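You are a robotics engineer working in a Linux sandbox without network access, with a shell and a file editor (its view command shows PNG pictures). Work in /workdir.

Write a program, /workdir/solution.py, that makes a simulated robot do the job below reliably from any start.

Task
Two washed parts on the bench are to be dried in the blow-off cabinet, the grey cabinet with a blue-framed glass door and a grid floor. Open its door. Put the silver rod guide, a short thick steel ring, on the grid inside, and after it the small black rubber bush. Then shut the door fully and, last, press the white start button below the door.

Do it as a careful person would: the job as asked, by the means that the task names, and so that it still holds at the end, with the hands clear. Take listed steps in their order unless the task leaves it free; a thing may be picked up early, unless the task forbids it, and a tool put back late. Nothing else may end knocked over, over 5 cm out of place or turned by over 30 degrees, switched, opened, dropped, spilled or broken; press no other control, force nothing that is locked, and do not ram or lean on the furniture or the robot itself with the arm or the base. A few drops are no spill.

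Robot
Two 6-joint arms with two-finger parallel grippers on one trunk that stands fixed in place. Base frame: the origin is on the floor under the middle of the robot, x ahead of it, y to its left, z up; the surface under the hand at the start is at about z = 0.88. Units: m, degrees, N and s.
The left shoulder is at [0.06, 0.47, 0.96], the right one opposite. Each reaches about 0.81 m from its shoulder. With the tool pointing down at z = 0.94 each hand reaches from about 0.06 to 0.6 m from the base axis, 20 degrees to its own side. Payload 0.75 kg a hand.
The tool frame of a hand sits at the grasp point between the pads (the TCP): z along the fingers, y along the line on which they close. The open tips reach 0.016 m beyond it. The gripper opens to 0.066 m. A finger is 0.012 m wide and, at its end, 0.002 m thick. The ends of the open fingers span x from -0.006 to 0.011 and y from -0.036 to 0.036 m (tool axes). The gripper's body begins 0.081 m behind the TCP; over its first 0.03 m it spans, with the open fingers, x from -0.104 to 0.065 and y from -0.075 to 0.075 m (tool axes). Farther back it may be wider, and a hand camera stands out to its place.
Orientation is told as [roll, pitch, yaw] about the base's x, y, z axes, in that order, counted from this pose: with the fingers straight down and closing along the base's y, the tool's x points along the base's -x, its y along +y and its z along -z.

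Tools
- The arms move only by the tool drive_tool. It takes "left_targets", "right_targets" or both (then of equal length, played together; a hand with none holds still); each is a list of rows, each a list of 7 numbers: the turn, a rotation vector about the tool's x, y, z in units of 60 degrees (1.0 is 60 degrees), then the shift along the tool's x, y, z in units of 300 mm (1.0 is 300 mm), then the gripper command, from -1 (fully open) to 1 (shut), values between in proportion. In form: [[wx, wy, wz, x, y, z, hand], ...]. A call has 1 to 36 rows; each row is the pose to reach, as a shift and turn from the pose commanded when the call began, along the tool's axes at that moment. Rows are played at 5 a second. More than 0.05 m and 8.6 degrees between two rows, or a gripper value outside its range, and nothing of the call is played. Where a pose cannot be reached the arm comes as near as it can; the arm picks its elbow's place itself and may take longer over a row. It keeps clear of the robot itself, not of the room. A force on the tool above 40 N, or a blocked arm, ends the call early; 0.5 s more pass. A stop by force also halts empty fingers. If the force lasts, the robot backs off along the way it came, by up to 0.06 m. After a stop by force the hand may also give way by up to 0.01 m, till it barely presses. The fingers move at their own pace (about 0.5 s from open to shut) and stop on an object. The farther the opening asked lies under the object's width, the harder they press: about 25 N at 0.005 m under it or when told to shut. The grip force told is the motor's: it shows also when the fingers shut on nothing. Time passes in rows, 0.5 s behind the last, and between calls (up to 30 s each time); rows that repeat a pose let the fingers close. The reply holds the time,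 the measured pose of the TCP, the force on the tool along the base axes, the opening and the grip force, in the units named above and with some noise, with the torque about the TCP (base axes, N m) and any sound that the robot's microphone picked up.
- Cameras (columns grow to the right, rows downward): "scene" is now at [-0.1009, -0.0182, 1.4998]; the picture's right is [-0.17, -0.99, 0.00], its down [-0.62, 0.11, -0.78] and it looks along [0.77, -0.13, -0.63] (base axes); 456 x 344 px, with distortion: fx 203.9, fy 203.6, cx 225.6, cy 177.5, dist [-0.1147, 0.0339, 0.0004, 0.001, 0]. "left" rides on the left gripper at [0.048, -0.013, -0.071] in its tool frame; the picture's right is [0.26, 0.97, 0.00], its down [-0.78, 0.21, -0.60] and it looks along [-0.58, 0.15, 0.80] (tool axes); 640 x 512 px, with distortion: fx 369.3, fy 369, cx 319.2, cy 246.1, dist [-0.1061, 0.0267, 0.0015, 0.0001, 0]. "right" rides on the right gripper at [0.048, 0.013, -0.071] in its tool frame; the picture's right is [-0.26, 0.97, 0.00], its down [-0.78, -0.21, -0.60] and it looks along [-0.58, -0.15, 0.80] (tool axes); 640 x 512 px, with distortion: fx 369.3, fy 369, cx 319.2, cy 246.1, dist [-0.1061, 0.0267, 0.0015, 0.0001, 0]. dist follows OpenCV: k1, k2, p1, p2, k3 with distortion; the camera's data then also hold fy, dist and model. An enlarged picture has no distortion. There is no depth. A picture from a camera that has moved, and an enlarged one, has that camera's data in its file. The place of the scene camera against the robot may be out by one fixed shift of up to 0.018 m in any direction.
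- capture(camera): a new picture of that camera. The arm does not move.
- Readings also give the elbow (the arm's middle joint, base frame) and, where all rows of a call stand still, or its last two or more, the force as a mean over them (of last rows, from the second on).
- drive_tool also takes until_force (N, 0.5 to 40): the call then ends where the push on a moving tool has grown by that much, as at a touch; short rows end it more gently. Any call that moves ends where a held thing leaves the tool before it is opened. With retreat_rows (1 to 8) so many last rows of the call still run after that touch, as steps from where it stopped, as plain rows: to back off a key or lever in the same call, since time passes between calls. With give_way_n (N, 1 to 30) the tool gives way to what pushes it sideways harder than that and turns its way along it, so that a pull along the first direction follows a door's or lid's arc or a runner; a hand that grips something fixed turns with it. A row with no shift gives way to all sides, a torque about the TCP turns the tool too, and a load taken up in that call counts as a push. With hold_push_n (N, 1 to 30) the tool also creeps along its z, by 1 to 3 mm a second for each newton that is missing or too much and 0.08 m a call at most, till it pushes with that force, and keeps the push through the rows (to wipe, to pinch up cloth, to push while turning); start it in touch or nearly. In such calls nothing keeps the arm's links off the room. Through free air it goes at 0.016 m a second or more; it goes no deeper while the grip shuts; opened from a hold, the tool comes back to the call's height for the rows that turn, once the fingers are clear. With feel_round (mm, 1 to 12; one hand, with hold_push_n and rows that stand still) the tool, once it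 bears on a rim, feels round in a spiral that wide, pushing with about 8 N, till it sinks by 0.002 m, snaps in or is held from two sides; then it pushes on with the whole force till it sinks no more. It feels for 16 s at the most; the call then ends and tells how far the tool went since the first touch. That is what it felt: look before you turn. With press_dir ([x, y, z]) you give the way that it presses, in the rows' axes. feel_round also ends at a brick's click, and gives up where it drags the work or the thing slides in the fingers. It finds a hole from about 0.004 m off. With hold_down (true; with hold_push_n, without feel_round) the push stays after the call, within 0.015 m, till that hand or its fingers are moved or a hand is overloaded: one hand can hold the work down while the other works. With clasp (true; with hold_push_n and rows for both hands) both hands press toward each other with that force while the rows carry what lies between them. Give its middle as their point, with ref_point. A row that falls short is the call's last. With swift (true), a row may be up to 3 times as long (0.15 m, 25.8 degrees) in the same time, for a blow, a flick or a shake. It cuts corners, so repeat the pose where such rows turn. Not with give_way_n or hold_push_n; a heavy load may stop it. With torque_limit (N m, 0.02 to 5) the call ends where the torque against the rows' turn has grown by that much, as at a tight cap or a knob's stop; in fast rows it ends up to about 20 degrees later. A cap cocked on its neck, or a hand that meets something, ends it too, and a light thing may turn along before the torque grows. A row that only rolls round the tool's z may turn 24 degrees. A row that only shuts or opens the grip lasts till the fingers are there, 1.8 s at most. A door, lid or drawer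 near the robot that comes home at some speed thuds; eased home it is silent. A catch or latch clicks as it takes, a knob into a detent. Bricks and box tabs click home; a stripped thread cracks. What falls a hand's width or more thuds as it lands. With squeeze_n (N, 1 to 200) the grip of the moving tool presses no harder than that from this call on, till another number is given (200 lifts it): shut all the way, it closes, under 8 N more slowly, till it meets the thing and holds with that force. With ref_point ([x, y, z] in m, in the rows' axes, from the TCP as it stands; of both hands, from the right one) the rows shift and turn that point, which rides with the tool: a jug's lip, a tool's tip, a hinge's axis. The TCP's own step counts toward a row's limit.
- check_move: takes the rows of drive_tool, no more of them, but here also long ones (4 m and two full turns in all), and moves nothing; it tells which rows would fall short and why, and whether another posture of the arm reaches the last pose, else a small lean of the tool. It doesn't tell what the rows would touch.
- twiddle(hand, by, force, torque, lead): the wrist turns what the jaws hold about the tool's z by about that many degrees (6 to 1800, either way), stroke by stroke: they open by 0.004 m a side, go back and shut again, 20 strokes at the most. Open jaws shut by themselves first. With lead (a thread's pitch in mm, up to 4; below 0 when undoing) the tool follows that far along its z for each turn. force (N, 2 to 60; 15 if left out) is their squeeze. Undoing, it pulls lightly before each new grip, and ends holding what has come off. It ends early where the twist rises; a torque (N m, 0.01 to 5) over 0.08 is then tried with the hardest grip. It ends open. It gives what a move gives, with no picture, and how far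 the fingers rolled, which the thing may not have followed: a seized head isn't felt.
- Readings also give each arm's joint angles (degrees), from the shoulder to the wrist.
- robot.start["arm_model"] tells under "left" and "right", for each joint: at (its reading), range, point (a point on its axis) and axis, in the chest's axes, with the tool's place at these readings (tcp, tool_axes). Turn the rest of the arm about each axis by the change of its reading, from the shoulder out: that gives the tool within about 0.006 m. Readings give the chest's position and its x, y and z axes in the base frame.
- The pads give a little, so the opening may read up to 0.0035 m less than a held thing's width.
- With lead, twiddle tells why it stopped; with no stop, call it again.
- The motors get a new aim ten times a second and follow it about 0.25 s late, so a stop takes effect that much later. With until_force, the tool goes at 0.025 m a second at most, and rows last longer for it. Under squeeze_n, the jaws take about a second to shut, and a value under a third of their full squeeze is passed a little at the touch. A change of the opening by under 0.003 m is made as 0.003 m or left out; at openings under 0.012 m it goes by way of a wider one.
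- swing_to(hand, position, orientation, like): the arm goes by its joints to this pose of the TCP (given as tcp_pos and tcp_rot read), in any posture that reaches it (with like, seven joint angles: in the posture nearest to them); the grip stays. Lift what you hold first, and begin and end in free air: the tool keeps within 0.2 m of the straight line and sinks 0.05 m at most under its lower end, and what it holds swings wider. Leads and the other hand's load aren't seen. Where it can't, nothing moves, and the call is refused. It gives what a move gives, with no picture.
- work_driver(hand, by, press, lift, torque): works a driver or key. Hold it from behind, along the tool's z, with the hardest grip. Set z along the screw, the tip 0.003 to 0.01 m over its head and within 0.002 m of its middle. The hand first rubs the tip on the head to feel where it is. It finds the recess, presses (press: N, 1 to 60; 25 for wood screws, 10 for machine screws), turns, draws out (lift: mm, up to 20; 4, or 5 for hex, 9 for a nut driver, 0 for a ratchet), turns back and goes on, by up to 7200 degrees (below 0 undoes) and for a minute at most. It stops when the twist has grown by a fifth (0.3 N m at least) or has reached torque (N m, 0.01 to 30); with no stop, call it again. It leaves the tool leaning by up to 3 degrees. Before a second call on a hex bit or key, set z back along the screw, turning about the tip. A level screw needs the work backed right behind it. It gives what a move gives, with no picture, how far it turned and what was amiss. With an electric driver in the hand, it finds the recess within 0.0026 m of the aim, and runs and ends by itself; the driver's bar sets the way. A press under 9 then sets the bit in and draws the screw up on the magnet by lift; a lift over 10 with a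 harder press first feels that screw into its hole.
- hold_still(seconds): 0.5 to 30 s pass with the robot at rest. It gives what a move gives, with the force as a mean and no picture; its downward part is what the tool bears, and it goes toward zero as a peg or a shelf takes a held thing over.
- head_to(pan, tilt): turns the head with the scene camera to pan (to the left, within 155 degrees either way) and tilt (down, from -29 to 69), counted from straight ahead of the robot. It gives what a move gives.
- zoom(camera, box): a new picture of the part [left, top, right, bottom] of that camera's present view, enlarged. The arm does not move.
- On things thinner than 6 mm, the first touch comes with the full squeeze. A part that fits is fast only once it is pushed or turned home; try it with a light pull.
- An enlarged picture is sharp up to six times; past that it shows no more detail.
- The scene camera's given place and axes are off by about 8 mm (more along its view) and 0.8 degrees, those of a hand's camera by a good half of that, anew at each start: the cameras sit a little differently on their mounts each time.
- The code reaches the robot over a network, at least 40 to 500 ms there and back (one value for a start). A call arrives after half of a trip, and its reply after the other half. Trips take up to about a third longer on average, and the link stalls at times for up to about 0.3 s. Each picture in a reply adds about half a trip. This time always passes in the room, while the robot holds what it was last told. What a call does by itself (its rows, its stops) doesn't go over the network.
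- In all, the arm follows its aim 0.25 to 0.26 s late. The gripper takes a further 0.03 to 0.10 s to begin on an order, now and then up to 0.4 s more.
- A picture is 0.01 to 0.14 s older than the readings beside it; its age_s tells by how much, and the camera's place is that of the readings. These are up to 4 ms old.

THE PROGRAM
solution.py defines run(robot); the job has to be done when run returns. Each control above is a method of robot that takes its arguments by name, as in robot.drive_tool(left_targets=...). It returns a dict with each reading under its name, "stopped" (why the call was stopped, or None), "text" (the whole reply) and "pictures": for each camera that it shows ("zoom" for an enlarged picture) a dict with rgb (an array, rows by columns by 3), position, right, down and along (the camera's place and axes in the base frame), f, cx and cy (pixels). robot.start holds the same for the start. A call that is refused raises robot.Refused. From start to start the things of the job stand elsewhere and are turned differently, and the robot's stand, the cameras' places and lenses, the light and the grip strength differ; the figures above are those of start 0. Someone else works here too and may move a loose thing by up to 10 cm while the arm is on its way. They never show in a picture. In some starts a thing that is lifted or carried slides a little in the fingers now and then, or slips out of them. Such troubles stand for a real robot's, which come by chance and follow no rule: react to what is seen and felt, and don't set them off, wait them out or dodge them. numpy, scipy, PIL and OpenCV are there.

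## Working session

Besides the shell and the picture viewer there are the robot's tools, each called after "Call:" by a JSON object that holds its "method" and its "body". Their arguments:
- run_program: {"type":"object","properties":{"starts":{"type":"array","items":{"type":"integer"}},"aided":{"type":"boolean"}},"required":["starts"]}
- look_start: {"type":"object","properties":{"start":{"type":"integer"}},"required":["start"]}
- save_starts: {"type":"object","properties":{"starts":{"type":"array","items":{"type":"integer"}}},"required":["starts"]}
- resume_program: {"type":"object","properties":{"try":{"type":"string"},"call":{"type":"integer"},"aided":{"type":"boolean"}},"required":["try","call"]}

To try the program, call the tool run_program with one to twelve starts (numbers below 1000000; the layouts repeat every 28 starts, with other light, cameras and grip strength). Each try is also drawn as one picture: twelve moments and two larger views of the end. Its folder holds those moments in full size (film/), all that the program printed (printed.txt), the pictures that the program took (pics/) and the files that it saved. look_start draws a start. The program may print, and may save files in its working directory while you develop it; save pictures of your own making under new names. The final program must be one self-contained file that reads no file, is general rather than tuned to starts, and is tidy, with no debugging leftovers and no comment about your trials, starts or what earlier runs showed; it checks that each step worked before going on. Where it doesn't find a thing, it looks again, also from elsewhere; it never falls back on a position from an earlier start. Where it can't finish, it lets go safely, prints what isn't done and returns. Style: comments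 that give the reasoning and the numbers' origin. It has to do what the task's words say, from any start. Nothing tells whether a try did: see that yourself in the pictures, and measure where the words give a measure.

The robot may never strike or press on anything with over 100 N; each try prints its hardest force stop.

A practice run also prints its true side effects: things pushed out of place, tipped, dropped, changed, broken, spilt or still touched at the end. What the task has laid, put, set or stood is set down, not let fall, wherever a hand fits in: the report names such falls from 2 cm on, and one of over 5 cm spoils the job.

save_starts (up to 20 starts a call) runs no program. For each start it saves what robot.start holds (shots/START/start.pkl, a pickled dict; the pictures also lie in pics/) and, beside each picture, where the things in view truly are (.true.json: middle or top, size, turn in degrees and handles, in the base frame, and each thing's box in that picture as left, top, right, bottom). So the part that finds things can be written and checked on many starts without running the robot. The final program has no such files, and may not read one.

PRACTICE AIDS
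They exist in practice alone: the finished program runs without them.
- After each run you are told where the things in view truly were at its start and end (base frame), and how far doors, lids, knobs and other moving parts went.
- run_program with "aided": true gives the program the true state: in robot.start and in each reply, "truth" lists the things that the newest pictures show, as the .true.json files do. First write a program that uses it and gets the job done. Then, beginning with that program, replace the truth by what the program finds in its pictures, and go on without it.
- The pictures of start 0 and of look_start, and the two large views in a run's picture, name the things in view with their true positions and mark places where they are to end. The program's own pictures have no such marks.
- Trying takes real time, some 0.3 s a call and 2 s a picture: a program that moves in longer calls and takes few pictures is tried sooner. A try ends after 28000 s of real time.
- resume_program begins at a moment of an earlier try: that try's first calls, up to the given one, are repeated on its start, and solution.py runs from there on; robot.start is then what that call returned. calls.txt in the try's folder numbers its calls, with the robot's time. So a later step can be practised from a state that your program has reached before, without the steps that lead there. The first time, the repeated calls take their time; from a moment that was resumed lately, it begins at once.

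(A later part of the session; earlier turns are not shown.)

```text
truly, at the start (base frame, m): blow-off cabinet door middle [0.433, -0.052, 1.162], turned to 0.0 degrees (shut 0.0, open 110.0); wet rod guide middle [0.398, -0.319, 0.891], turned 166.0 degrees; blow-off cabinet grid top [0.585, -0.05, 1.012], turned -90.0 degrees; test bush middle [0.319, -0.126, 0.895], turned -6.0 degrees; blow-off cabinet start button middle [0.418, -0.005, 0.915], slid to -0.0 (shut 0.0, open 0.004); venting drill guard door middle [0.434, -0.648, 1.264], turned to 0.0 degrees (shut 0.0, open 110.0); salt test coupon middle [0.395, 0.44, 0.921], turned -90.0 degrees; venting drill start button middle [0.418, -0.605, 0.915], slid to -0.0 (shut 0.0, open 0.004); salt spray chamber start button middle [0.32, 0.485, 0.83], slid to -0.0 (shut 0.0, open 0.004); salt spray chamber stop button middle [0.32, 0.395, 0.83], slid to -0.0 (shut 0.0, open 0.004); venting drill stop button middle [0.418, -0.695, 0.915], slid to -0.0 (shut 0.0, open 0.004); venting drill drill middle [0.595, -0.672, 1.08], turned to -0.0 degrees (shut 0.0, open 360.0); venting drill drill slide middle [0.595, -0.754, 1.077], slid to 0.0 (shut 0.0, open 0.036); air bench nuts drawer middle [0.476, -0.495, 0.747], slid to 0.0 (shut 0.0, open 0.352); salt spray chamber test time dial middle [0.311, 0.44, 0.71], turned to 0.0 degrees (shut 0.0, open 120.0)
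truly, at the end (base frame, m): blow-off cabinet door middle [0.433, -0.052, 1.162], turned to -0.0 degrees (shut 0.0, open 110.0); wet rod guide middle [0.514, -0.034, 1.023], turned -159.0 degrees; blow-off cabinet grid top [0.585, -0.05, 1.012], turned -90.0 degrees; test bush middle [0.51, -0.111, 1.027], turned -35.0 degrees; blow-off cabinet start button middle [0.418, -0.005, 0.915], slid to -0.0 (shut 0.0, open 0.004); salt test coupon middle [0.395, 0.44, 0.921], turned -90.0 degrees; venting drill start button middle [0.418, -0.605, 0.915], slid to -0.0 (shut 0.0, open 0.004); venting drill guard door middle [0.434, -0.648, 1.264], turned to 0.0 degrees (shut 0.0, open 110.0); venting drill stop button middle [0.418, -0.695, 0.915], slid to -0.0 (shut 0.0, open 0.004); salt spray chamber start button middle [0.32, 0.485, 0.83], slid to -0.0 (shut 0.0, open 0.004); salt spray chamber stop button middle [0.32, 0.395, 0.83], slid to -0.0 (shut 0.0, open 0.004); venting drill drill middle [0.595, -0.672, 1.08], turned to -0.0 degrees (shut 0.0, open 360.0); air bench nuts drawer middle [0.476, -0.495, 0.747], slid to 0.0 (shut 0.0, open 0.352); venting drill drill slide middle [0.595, -0.754, 1.077], slid to 0.0 (shut 0.0, open 0.036); salt spray chamber test time dial middle [0.311, 0.44, 0.71], turned to 0.0 degrees (shut 0.0, open 120.0)
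truly, parts that move: blow-off cabinet door turns from 0 (shut) to 110 (open) degrees: 0 at the start, 0 to 91.9 on the way, -0 at the end; blow-off cabinet start button slides from 0 (shut) to 4 (open) mm: -0 at the start, -0 to 4 on the way, -0 at the end; venting drill guard door turns from 0 (shut) to 110 (open) degrees: 0 at the start, 0 to 0 on the way, 0 at the end; venting drill start button slides from 0 (shut) to 4 (open) mm: -0 at the start, -0 to -0 on the way, -0 at the end; salt spray chamber start button slides from 0 (shut) to 4 (open) mm: -0 at the start, -0 to -0 on the way, -0 at the end; salt spray chamber stop button slides from 0 (shut) to 4 (open) mm: -0 at the start, -0 to -0 on the way, -0 at the end; venting drill stop button slides from 0 (shut) to 4 (open) mm: -0 at the start, -0 to -0 on the way, -0 at the end; venting drill drill turns from 0 (shut) to 360 (open) degrees: -0 at the start, -0 to -0 on the way, -0 at the end
Done: both parts are on the grid, the door is shut and the cabinet has started.

start 2818: the program ran to its end; ended at 260 s after 125 calls; force stops 0; side effects: none; picture: runs/022_start2818/film.png
truly, at the start (base frame, m): blow-off cabinet door middle [0.433, -0.102, 1.162], turned to 0.0 degrees (shut 0.0, open 110.0); wet rod guide middle [0.387, -0.351, 0.891], turned -48.0 degrees; test bush middle [0.305, -0.172, 0.895], turned 134.0 degrees; blow-off cabinet start button middle [0.418, -0.055, 0.915], slid to -0.0 (shut 0.0, open 0.004); salt test coupon middle [0.395, 0.39, 0.921], turned -90.0 degrees; salt spray chamber start button middle [0.32, 0.435, 0.83], slid to -0.0 (shut 0.0, open 0.004); venting drill guard door middle [0.434, -0.698, 1.264], turned to 0.0 degrees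 (shut 0.0, open 110.0); salt spray chamber stop button middle [0.32, 0.345, 0.83], slid to -0.0 (shut 0.0, open 0.004); venting drill start button middle [0.418, -0.655, 0.915], slid to -0.0 (shut 0.0, open 0.004); blow-off cabinet stop button middle [0.418, -0.145, 0.915], slid to -0.0 (shut 0.0, open 0.004); venting drill stop button middle [0.418, -0.745, 0.915], slid to -0.0 (shut 0.0, open 0.004); venting drill drill middle [0.595, -0.722, 1.08], turned to -0.0 degrees (shut 0.0, open 360.0)
truly, at the end (base frame, m): blow-off cabinet door middle [0.433, -0.102, 1.162], turned to -0.0 degrees (shut 0.0, open 110.0); wet rod guide middle [0.519, -0.081, 1.023], turned -2.0 degrees; blow-off cabinet grid top [0.585, -0.1, 1.012], turned -90.0 degrees; test bush middle [0.523, -0.157, 1.027], turned 75.0 degrees; blow-off cabinet start button middle [0.418, -0.055, 0.915], slid to -0.0 (shut 0.0, open 0.004); salt test coupon middle [0.395, 0.39, 0.921], turned -90.0 degrees; venting drill start button middle [0.418, -0.655, 0.915], slid to -0.0 (shut 0.0, open 0.004); venting drill guard door middle [0.434, -0.698, 1.264], turned to 0.0 degrees (shut 0.0, open 110.0); salt spray chamber start button middle [0.32, 0.435, 0.83], slid to -0.0 (shut 0.0, open 0.004); venting drill stop button middle [0.418, -0.745, 0.915], slid to -0.0 (shut 0.0, open 0.004); salt spray chamber stop button middle [0.32, 0.345, 0.83], slid to -0.0 (shut 0.0, open 0.004); venting drill drill middle [0.595, -0.722, 1.08], turned to -0.0 degrees (shut 0.0, open 360.0); air bench nuts drawer middle [0.476, -0.545, 0.747], slid to 0.0 (shut 0.0, open 0.352); blow-off cabinet stop button middle [0.418, -0.145, 0.915], slid to -0.0 (shut 0.0, open 0.004); venting drill drill slide middle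 [0.595, -0.804, 1.077], slid to 0.0 (shut 0.0, open 0.036)
truly, parts that move: blow-off cabinet door turns from 0 (shut) to 110 (open) degrees: 0 at the start, 0 to 92.5 on the way, -0 at the end; blow-off cabinet start button slides from 0 (shut) to 4 (open) mm: -0 at the start, -0 to 4 on the way, -0 at the end; salt spray chamber start button slides from 0 (shut) to 4 (open) mm: -0 at the start, -0 to -0 on the way, -0 at the end; venting drill guard door turns from 0 (shut) to 110 (open) degrees: 0 at the start, 0 to 0 on the way, 0 at the end; salt spray chamber stop button slides from 0 (shut) to 4 (open) mm: -0 at the start, -0 to -0 on the way, -0 at the end; venting drill start button slides from 0 (shut) to 4 (open) mm: -0 at the start, -0 to -0 on the way, -0 at the end; blow-off cabinet stop button slides from 0 (shut) to 4 (open) mm: -0 at the start, -0 to -0 on the way, -0 at the end; venting drill stop button slides from 0 (shut) to 4 (open) mm: -0 at the start, -0 to -0 on the way, -0 at the end
Done: both parts are on the grid, the door is shut and the cabinet has started.

start 2820: the program ran to its end; ended at 258 s after 122 calls; force stops 0; side effects: none; picture: runs/022_start2820/film.png
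truly, at the start (base frame, m): blow-off cabinet door middle [0.483, -0.152, 1.162], turned to 0.0 degrees (shut 0.0, open 110.0); wet rod guide middle [0.355, -0.327, 0.891], turned -54.0 degrees; blow-off cabinet grid top [0.635, -0.15, 1.012], turned -90.0 degrees; test bush middle [0.407, -0.219, 0.895], turned -175.0 degrees; salt test coupon middle [0.445, 0.34, 0.921], turned -90.0 degrees; salt spray chamber start button middle [0.37, 0.385, 0.83], slid to -0.0 (shut 0.0, open 0.004); venting drill guard door middle [0.484, -0.748, 1.264], turned to 0.0 degrees (shut 0.0, open 110.0); salt spray chamber stop button middle [0.37, 0.295, 0.83], slid to -0.0 (shut 0.0, open 0.004); blow-off cabinet stop button middle [0.468, -0.195, 0.915], slid to -0.0 (shut 0.0, open 0.004); venting drill stop button middle [0.468, -0.795, 0.915], slid to -0.0 (shut 0.0, open 0.004)
truly, at the end (base frame, m): blow-off cabinet door middle [0.483, -0.152, 1.162], turned to -0.0 degrees (shut 0.0, open 110.0); wet rod guide middle [0.574, -0.131, 1.023], turned -25.0 degrees; blow-off cabinet grid top [0.635, -0.15, 1.012], turned -90.0 degrees; test bush middle [0.575, -0.211, 1.027], turned -179.0 degrees; blow-off cabinet start button middle [0.468, -0.105, 0.915], slid to -0.0 (shut 0.0, open 0.004); salt test coupon middle [0.445, 0.34, 0.921], turned -90.0 degrees; venting drill start button middle [0.468, -0.705, 0.915], slid to -0.0 (shut 0.0, open 0.004); venting drill guard door middle [0.484, -0.748, 1.264], turned to 0.0 degrees (shut 0.0, open 110.0); salt spray chamber start button middle [0.37, 0.385, 0.83], slid to -0.0 (shut 0.0, open 0.004); venting drill stop button middle [0.468, -0.795, 0.915], slid to -0.0 (shut 0.0, open 0.004); salt spray chamber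 stop button middle [0.37, 0.295, 0.83], slid to -0.0 (shut 0.0, open 0.004); blow-off cabinet stop button middle [0.468, -0.195, 0.915], slid to -0.0 (shut 0.0, open 0.004); air bench nuts drawer middle [0.526, -0.595, 0.747], slid to 0.0 (shut 0.0, open 0.352)
truly, parts that move: blow-off cabinet door turns from 0 (shut) to 110 (open) degrees: 0 at the start, 0 to 92.2 on the way, -0 at the end; salt spray chamber start button slides from 0 (shut) to 4 (open) mm: -0 at the start, -0 to -0 on the way, -0 at the end; venting drill guard door turns from 0 (shut) to 110 (open) degrees: 0 at the start, 0 to 0 on the way, 0 at the end; salt spray chamber stop button slides from 0 (shut) to 4 (open) mm: -0 at the start, -0 to -0 on the way, -0 at the end; blow-off cabinet stop button slides from 0 (shut) to 4 (open) mm: -0 at the start, -0 to -0 on the way, -0 at the end; venting drill stop button slides from 0 (shut) to 4 (open) mm: -0 at the start, -0 to -0 on the way, -0 at the end; blow-off cabinet start button slides from 0 (shut) to 4 (open) mm: -0 at the start, -0 to 4 on the way, -0 at the end; air bench hex keys drawer slides from 0 (shut) to 352 (open) mm: 0 at the start, 0 to 0 on the way, 0 at the end
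Done: both parts are on the grid, the door is shut and the cabinet has started.

start 2821: the program ran to its end; ended at 281 s after 140 calls; force stops 0; side effects: none; picture: runs/022_start2821/film.png
truly, at the start (base frame, m): blow-off cabinet door middle [0.483, -0.152, 1.162], turned to 0.0 degrees (shut 0.0, open 110.0); wet rod guide middle [0.453, -0.452, 0.891], turned 74.0 degrees; blow-off cabinet grid top [0.635, -0.15, 1.012], turned -90.0 degrees; test bush middle [0.436, -0.294, 0.895], turned -113.0 degrees; salt test coupon middle [0.445, 0.34, 0.921], turned -90.0 degrees; salt spray chamber start button middle [0.37, 0.385, 0.83], slid to -0.0 (shut 0.0, open 0.004); venting drill guard door middle [0.484, -0.748, 1.264], turned to 0.0 degrees (shut 0.0, open 110.0); salt spray chamber stop button middle [0.37, 0.295, 0.83], slid to -0.0 (shut 0.0, open 0.004); blow-off cabinet stop button middle [0.468, -0.195, 0.915], slid to -0.0 (shut 0.0, open 0.004)
truly, at the end (base frame, m): blow-off cabinet door middle [0.483, -0.152, 1.162], turned to -0.0 degrees (shut 0.0, open 110.0); wet rod guide middle [0.574, -0.128, 1.023], turned 123.0 degrees; blow-off cabinet grid top [0.635, -0.15, 1.012], turned -90.0 degrees; test bush middle [0.575, -0.207, 1.027], turned -115.0 degrees; blow-off cabinet start button middle [0.468, -0.105, 0.915], slid to -0.0 (shut 0.0, open 0.004); salt test coupon middle [0.445, 0.34, 0.921], turned -90.0 degrees; venting drill start button middle [0.468, -0.705, 0.915], slid to -0.0 (shut 0.0, open 0.004); salt spray chamber start button middle [0.37, 0.385, 0.83], slid to -0.0 (shut 0.0, open 0.004); blow-off cabinet stop button middle [0.468, -0.195, 0.915], slid to -0.0 (shut 0.0, open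 0.004); venting drill guard door middle [0.484, -0.748, 1.264], turned to 0.0 degrees (shut 0.0, open 110.0); salt spray chamber stop button middle [0.37, 0.295, 0.83], slid to -0.0 (shut 0.0, open 0.004); venting drill stop button middle [0.468, -0.795, 0.915], slid to -0.0 (shut 0.0, open 0.004); air bench nuts drawer middle [0.526, -0.595, 0.747], slid to 0.0 (shut 0.0, open 0.352)
truly, parts that move: blow-off cabinet door turns from 0 (shut) to 110 (open) degrees: 0 at the start, 0 to 92.5 on the way, -0 at the end; salt spray chamber start button slides from 0 (shut) to 4 (open) mm: -0 at the start, -0 to -0 on the way, -0 at the end; venting drill guard door turns from 0 (shut) to 110 (open) degrees: 0 at the start, 0 to 0 on the way, 0 at the end; salt spray chamber stop button slides from 0 (shut) to 4 (open) mm: -0 at the start, -0 to -0 on the way, -0 at the end; blow-off cabinet stop button slides from 0 (shut) to 4 (open) mm: -0 at the start, -0 to -0 on the way, -0 at the end; blow-off cabinet start button slides from 0 (shut) to 4 (open) mm: -0 at the start, -0 to 4 on the way, -0 at the end; air bench hex keys drawer slides from 0 (shut) to 352 (open) mm: 0 at the start, 0 to 0 on the way, 0 at the end; air bench nuts drawer slides from 0 (shut) to 352 (open) mm: 0 at the start, 0 to 0 on the way, 0 at the end
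Trying again: the right arm was stopped in row 5 (right hand): the held thing left the tool.
Done: both parts are on the grid, the door is shut and the cabinet has started.

start 2822: the program ran to its end; ended at 242 s after 120 calls; force stops 0; side effects: none; picture: runs/022_start2822/film.png
truly, at the start (base frame, m): blow-off cabinet door middle [0.483, -0.052, 1.162], turned to 0.0 degrees (shut 0.0, open 110.0); wet rod guide middle [0.416, -0.361, 0.891], turned 124.0 degrees; test bush middle [0.353, -0.249, 0.895], turned 51.0 degrees; blow-off cabinet start button middle [0.468, -0.005, 0.915], slid to -0.0 (shut 0.0, open 0.004); venting drill guard door middle [0.484, -0.648, 1.264], turned to 0.0 degrees (shut 0.0, open 110.0); salt test coupon middle [0.445, 0.44, 0.921], turned -90.0 degrees; venting drill start button middle [0.468, -0.605, 0.915], slid to -0.0 (shut 0.0, open 0.004); salt spray chamber start button middle [0.37, 0.485, 0.83], slid to -0.0 (shut 0.0, open 0.004); salt spray chamber stop button middle [0.37, 0.395, 0.83], slid to -0.0 (shut 0.0, open 0.004); venting drill stop button middle [0.468, -0.695, 0.915], slid to -0.0 (shut 0.0, open 0.004); venting drill drill middle [0.645, -0.672, 1.08], turned to -0.0 degrees (shut 0.0, open 360.0)
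truly, at the end (base frame, m): blow-off cabinet door middle [0.483, -0.052, 1.162], turned to -0.0 degrees (shut 0.0, open 110.0); wet rod guide middle [0.559, -0.043, 1.023], turned 161.0 degrees; blow-off cabinet grid top [0.635, -0.05, 1.012], turned -90.0 degrees; test bush middle [0.559, -0.123, 1.027], turned 36.0 degrees; blow-off cabinet start button middle [0.468, -0.005, 0.915], slid to -0.0 (shut 0.0, open 0.004); venting drill start button middle [0.468, -0.605, 0.915], slid to -0.0 (shut 0.0, open 0.004); salt test coupon middle [0.445, 0.44, 0.921], turned -90.0 degrees; venting drill guard door middle [0.484, -0.648, 1.264], turned to 0.0 degrees (shut 0.0, open 110.0); venting drill stop button middle [0.468, -0.695, 0.915], slid to -0.0 (shut 0.0, open 0.004); salt spray chamber start button middle [0.37, 0.485, 0.83], slid to -0.0 (shut 0.0, open 0.004); salt spray chamber stop button middle [0.37, 0.395, 0.83], slid to -0.0 (shut 0.0, open 0.004); venting drill drill middle [0.645, -0.672, 1.08], turned to -0.0 degrees (shut 0.0, open 360.0); air bench nuts drawer middle [0.526, -0.495, 0.747], slid to 0.0 (shut 0.0, open 0.352); venting drill drill slide middle [0.645, -0.754, 1.077], slid to 0.0 (shut 0.0, open 0.036); blow-off cabinet stop button middle [0.468, -0.095, 0.915], slid to -0.0 (shut 0.0, open 0.004)
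truly, parts that move: blow-off cabinet door turns from 0 (shut) to 110 (open) degrees: 0 at the start, 0 to 92.4 on the way, -0 at the end; blow-off cabinet start button slides from 0 (shut) to 4 (open) mm: -0 at the start, -0 to 4 on the way, -0 at the end; venting drill guard door turns from 0 (shut) to 110 (open) degrees: 0 at the start, 0 to 0 on the way, 0 at the end; venting drill start button slides from 0 (shut) to 4 (open) mm: -0 at the start, -0 to -0 on the way, -0 at the end; salt spray chamber start button slides from 0 (shut) to 4 (open) mm: -0 at the start, -0 to -0 on the way, -0 at the end; salt spray chamber stop button slides from 0 (shut) to 4 (open) mm: -0 at the start, -0 to -0 on the way, -0 at the end; venting drill stop button slides from 0 (shut) to 4 (open) mm: -0 at the start, -0 to -0 on the way, -0 at the end; venting drill drill turns from 0 (shut) to 360 (open) degrees: -0 at the start, -0 to -0 on the way, -0 at the end
Done: both parts are on the grid, the door is shut and the cabinet has started.

start 2823: the program ran to its end; ended at 261 s after 116 calls; force stops 0; side effects: none; picture: runs/022_start2823/film.png
truly, at the start (base frame, m): blow-off cabinet door middle [0.483, -0.052, 1.162], turned to 0.0 degrees (shut 0.0, open 110.0); wet rod guide middle [0.462, -0.326, 0.891], turned 7.0 degrees; blow-off cabinet grid top [0.635, -0.05, 1.012], turned -90.0 degrees; test bush middle [0.39, -0.242, 0.895], turned 93.0 degrees; blow-off cabinet start button middle [0.468, -0.005, 0.915], slid to -0.0 (shut 0.0, open 0.004); venting drill guard door middle [0.484, -0.648, 1.264], turned to 0.0 degrees (shut 0.0, open 110.0); salt test coupon middle [0.445, 0.44, 0.921], turned -90.0 degrees; venting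 drill start button middle [0.468, -0.605, 0.915], slid to -0.0 (shut 0.0, open 0.004); salt spray chamber start button middle [0.37, 0.485, 0.83], slid to -0.0 (shut 0.0, open 0.004); salt spray chamber stop button middle [0.37, 0.395, 0.83], slid to -0.0 (shut 0.0, open 0.004); venting drill drill middle [0.645, -0.672, 1.08], turned to -0.0 degrees (shut 0.0, open 360.0)
truly, at the end (base frame, m): blow-off cabinet door middle [0.483, -0.052, 1.162], turned to -0.0 degrees (shut 0.0, open 110.0); wet rod guide middle [0.563, -0.046, 1.023], turned 44.0 degrees; test bush middle [0.561, -0.126, 1.027], turned 81.0 degrees; blow-off cabinet start button middle [0.468, -0.005, 0.915], slid to -0.0 (shut 0.0, open 0.004); venting drill start button middle [0.468, -0.605, 0.915], slid to -0.0 (shut 0.0, open 0.004); salt test coupon middle [0.445, 0.44, 0.921], turned -90.0 degrees; venting drill guard door middle [0.484, -0.648, 1.264], turned to 0.0 degrees (shut 0.0, open 110.0); venting drill stop button middle [0.468, -0.695, 0.915], slid to -0.0 (shut 0.0, open 0.004); salt spray chamber start button middle [0.37, 0.485, 0.83], slid to -0.0 (shut 0.0, open 0.004); salt spray chamber stop button middle [0.37, 0.395, 0.83], slid to -0.0 (shut 0.0, open 0.004); venting drill drill middle [0.645, -0.672, 1.08], turned to -0.0 degrees (shut 0.0, open 360.0); air bench nuts drawer middle [0.526, -0.495, 0.747], slid to 0.0 (shut 0.0, open 0.352); venting drill drill slide middle [0.645, -0.754, 1.077], slid to 0.0 (shut 0.0, open 0.036); blow-off cabinet stop button middle [0.468, -0.095, 0.915], slid to -0.0 (shut 0.0, open 0.004)
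truly, parts that move: blow-off cabinet door turns from 0 (shut) to 110 (open) degrees: 0 at the start, 0 to 93.1 on the way, -0 at the end; blow-off cabinet start button slides from 0 (shut) to 4 (open) mm: -0 at the start, -0 to 4 on the way, -0 at the end; venting drill guard door turns from 0 (shut) to 110 (open) degrees: 0 at the start, 0 to 0 on the way, 0 at the end; venting drill start button slides from 0 (shut) to 4 (open) mm: -0 at the start, -0 to -0 on the way, -0 at the end; salt spray chamber start button slides from 0 (shut) to 4 (open) mm: -0 at the start, -0 to -0 on the way, -0 at the end; salt spray chamber stop button slides from 0 (shut) to 4 (open) mm: -0 at the start, -0 to -0 on the way, -0 at the end; venting drill drill turns from 0 (shut) to 360 (open) degrees: -0 at the start, -0 to -0 on the way, -0 at the end; blow-off cabinet stop button slides from 0 (shut) to 4 (open) mm: -0 at the start, -0 to -0 on the way, -0 at the end
Done: both parts are on the grid, the door is shut and the cabinet has started.
```

```bash
cd /workdir/runs; for s in 2801 2805 2819; do echo == $s; ls 021_start$s/pics | grep png | tr '\n' ' '; echo; done
```

```text
== 2801
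000_left.png 000_right.png 000_scene.png 002_zoom.png 006_right.png 020_zoom.png 033_zoom.png 035_zoom.png 037_zoom.png 040_right.png 044_right.png 049_zoom.png 052_zoom.png 054_right.png 057_right.png 061_right.png 066_right.png 080_zoom.png 082_zoom.png 085_right.png 088_right.png 091_right.png 096_right.png 110_zoom.png 112_zoom.png 124_zoom.png 139_zoom.png 141_right.png 145_right.png 157_zoom.png 
== 2805
000_left.png 000_right.png 000_scene.png 002_zoom.png 006_right.png 019_zoom.png 032_zoom.png 034_zoom.png 036_zoom.png 039_right.png 041_right.png 047_zoom.png 049_zoom.png 052_right.png 055_right.png 058_right.png 065_right.png 080_zoom.png 082_zoom.png 085_right.png 088_right.png 091_right.png 095_right.png 111_zoom.png 113_zoom.png 125_zoom.png 141_zoom.png 143_right.png 145_right.png 158_zoom.png 
== 2819
000_left.png 000_right.png 000_scene.png 002_zoom.png 006_right.png 020_zoom.png 034_zoom.png 036_zoom.png 039_zoom.png 042_right.png 047_zoom.png 049_zoom.png 052_right.png 054_right.png 057_right.png 064_right.png 080_zoom.png 082_zoom.png 085_right.png 088_right.png 091_right.png 097_right.png 112_zoom.png 114_zoom.png 126_zoom.png 142_zoom.png 144_right.png 146_right.png 159_zoom.png 
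```

```bash
cd /workdir/runs; ls 022_start2821/pics | grep png | tr '\n' ' '; echo; ls 022_start2804/pics | grep png | tr '\n' ' '; echo; cut -c1-170 022_start2821/calls.txt | sed -n 30,125p
```

```text
000_left.png 000_right.png 000_scene.png 002_zoom.png 006_right.png 017_zoom.png 031_zoom.png 033_zoom.png 035_zoom.png 038_right.png 043_right.png 046_right.png 057_zoom.png 059_zoom.png 062_right.png 066_right.png 069_right.png 076_right.png 090_zoom.png 092_zoom.png 094_right.png 100_right.png 103_right.png 107_right.png 121_zoom.png 123_zoom.png 135_zoom.png 151_zoom.png 153_right.png 155_right.png 171_zoom.png 
000_left.png 000_right.png 000_scene.png 002_zoom.png 006_right.png 019_zoom.png 032_zoom.png 034_zoom.png 037_zoom.png 039_zoom.png 042_right.png 044_right.png 049_zoom.png 052_zoom.png 055_right.png 059_right.png 061_right.png 067_right.png 082_zoom.png 084_zoom.png 087_right.png 090_right.png 093_right.png 097_right.png 113_zoom.png 115_zoom.png 127_zoom.png 143_zoom.png 146_right.png 148_right.png 160_zoom.png 
30 64.5 s capture
31 67.4 s drive_tool
32 69.4 s drive_tool
33 71.3 s drive_tool
34 71.4 s capture
35 74.2 s drive_tool
36 74.4 s capture
37 77.3 s drive_tool
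38 78.7 s drive_tool
39 80.7 s drive_tool
40 83.1 s drive_tool
41 85.5 s drive_tool
42 88.0 s drive_tool
43 88.8 s swing_to
44 90.1 s head_to
45 90.2 s zoom
46 91.8 s head_to
47 91.9 s zoom
48 95.7 s drive_tool
49 95.8 s capture
50 98.7 s drive_tool
51 100.8 s drive_tool
52 100.9 s capture
53 103.5 s drive_tool
54 105.6 s drive_tool
55 105.7 s capture
56 108.7 s drive_tool
57 110.2 s drive_tool
58 112.2 s drive_tool
59 115.0 s drive_tool
60 115.1 s capture
61 120.0 s drive_tool
62 121.6 s drive_tool
63 122.9 s drive_tool
64 124.1 s drive_tool
65 125.2 s drive_tool
66 127.0 s drive_tool
67 128.3 s drive_tool
68 131.1 s drive_tool
69 135.0 s drive_tool
70 136.2 s head_to
71 136.3 s zoom
72 138.0 s head_to
73 138.1 s zoom
74 143.1 s drive_tool
75 143.2 s capture
76 146.0 s drive_tool
77 148.1 s drive_tool
78 150.1 s drive_tool
79 152.1 s drive_tool
80 152.3 s capture
81 154.8 s drive_tool
82 155.0 s capture
83 157.5 s drive_tool
84 159.5 s drive_tool
85 161.4 s drive_tool
86 161.5 s capture
87 166.0 s drive_tool
88 167.6 s drive_tool
89 168.8 s drive_tool
90 170.1 s drive_tool
91 171.3 s drive_tool
92 172.4 s drive_tool
93 174.7 s drive_tool
94 175.9 s drive_tool
95 178.7 s drive_tool
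96 182.2 s drive_tool
97 183.4 s head_to
98 183.5 s zoom
99 185.0 s head_to
100 185.2 s zoom
101 188.5 s drive_tool
102 194.9 s drive_tool
103 202.8 s drive_tool
104 205.0 s drive_tool
105 207.3 s drive_tool
106 208.7 s drive_tool
107 215.9 s drive_tool
108 217.1 s head_to
109 217.2 s zoom
110 218.9 s drive_tool
111 227.1 s drive_tool
112 233.3 s drive_tool
113 234.9 s drive_tool
114 236.2 s drive_tool
115 237.4 s drive_tool
116 238.4 s drive_tool
117 239.7 s drive_tool
118 240.7 s drive_tool
119 242.4 s drive_tool
120 246.0 s drive_tool
121 247.2 s head_to
122 247.3 s zoom
123 254.9 s drive_tool
124 255.0 s capture
125 258.0 s drive_tool
```

```bash
cd /workdir; cat > /tmp/mont.py <<'E'
import sys,cv2,numpy as np
out=sys.argv[1]; cols=int(sys.argv[2]); ims=[]
for f in sys.argv[3:]:
    im=cv2.resize(cv2.imread(f),(400,310)); cv2.putText(im,f.replace('runs/','').replace('/pics/',' ')[4:],(4,16),0,0.5,(0,255,255),1); ims.append(im)
while len(ims)%cols: ims.append(np.zeros_like(ims[0]))
cv2.imwrite(out,np.vstack([np.hstack(ims[i:i+cols]) for i in range(0,len(ims),cols)]))
E
a=runs/021_start2801/pics; b=runs/021_start2805/pics; c=runs/021_start2819/pics
python3 /tmp/mont.py /tmp/retries.png 4 $a/037_zoom.png $a/040_right.png $a/044_right.png $a/052_zoom.png $b/036_zoom.png $b/039_right.png $b/041_right.png $b/049_zoom.png $c/039_zoom.png $c/042_right.png $c/049_zoom.png $c/052_right.png
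```

```text
(no output)
```

View /tmp/retries.png

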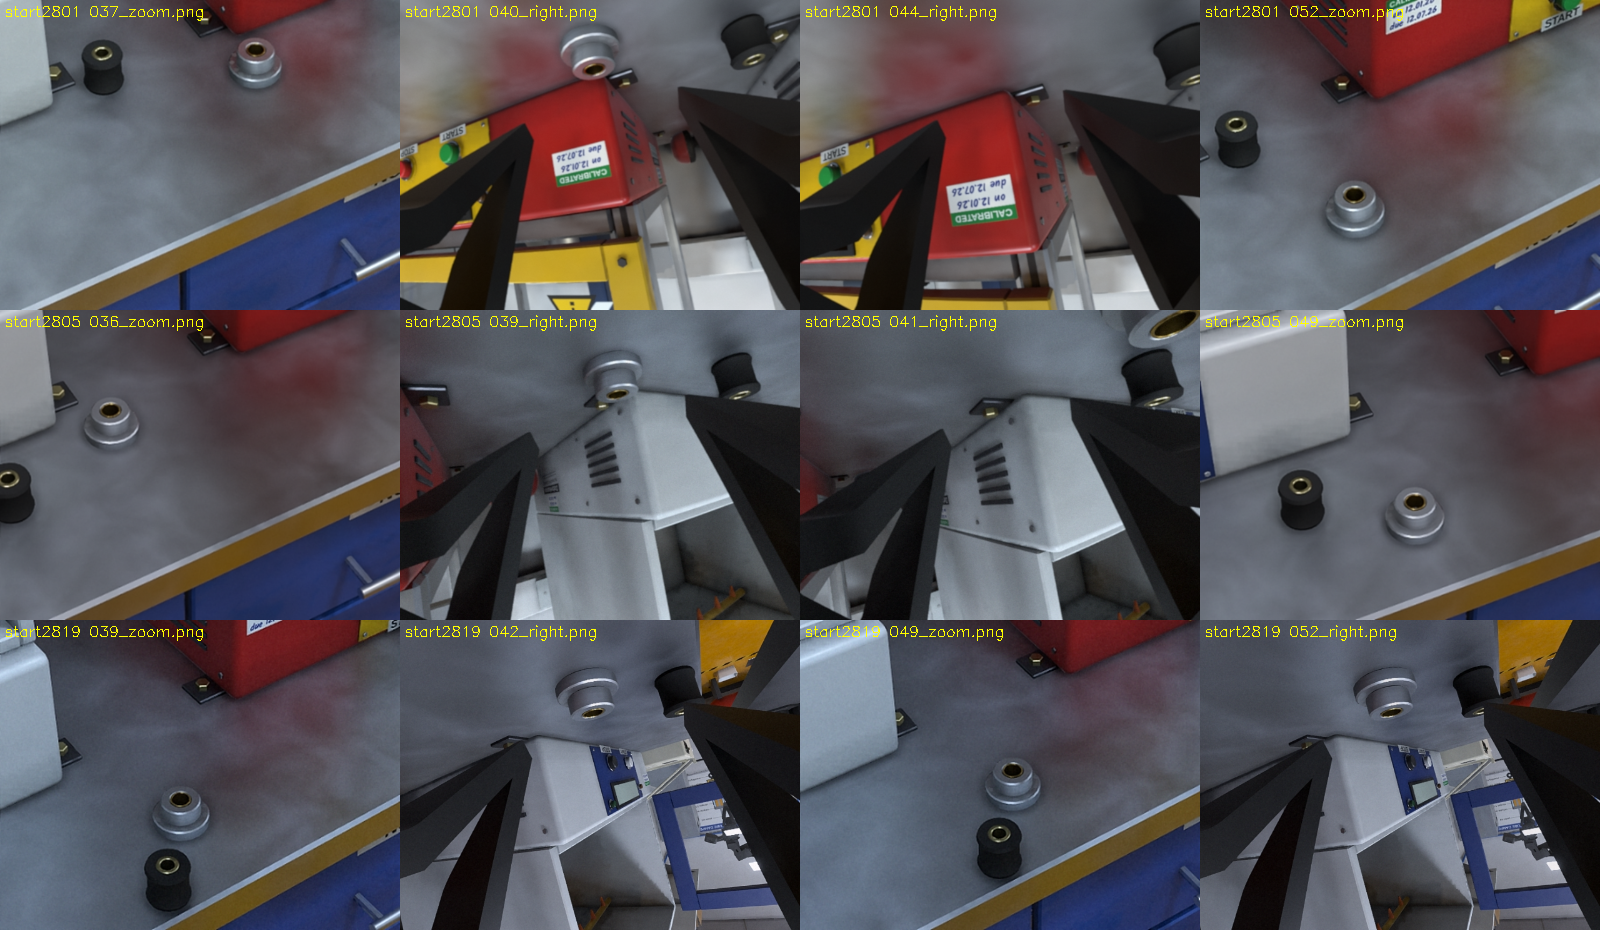

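```bash
cd /workdir; a=runs/022_start2821/pics; b=runs/022_start2804/pics
python3 /tmp/mont.py /tmp/slip.png 4 $a/035_zoom.png $a/043_right.png $a/046_right.png $a/057_zoom.png $a/059_zoom.png $a/069_right.png $a/123_zoom.png $a/171_zoom.png $b/039_zoom.png $b/042_right.png $b/044_right.png $b/052_zoom.png
```

```text
(no output)
```

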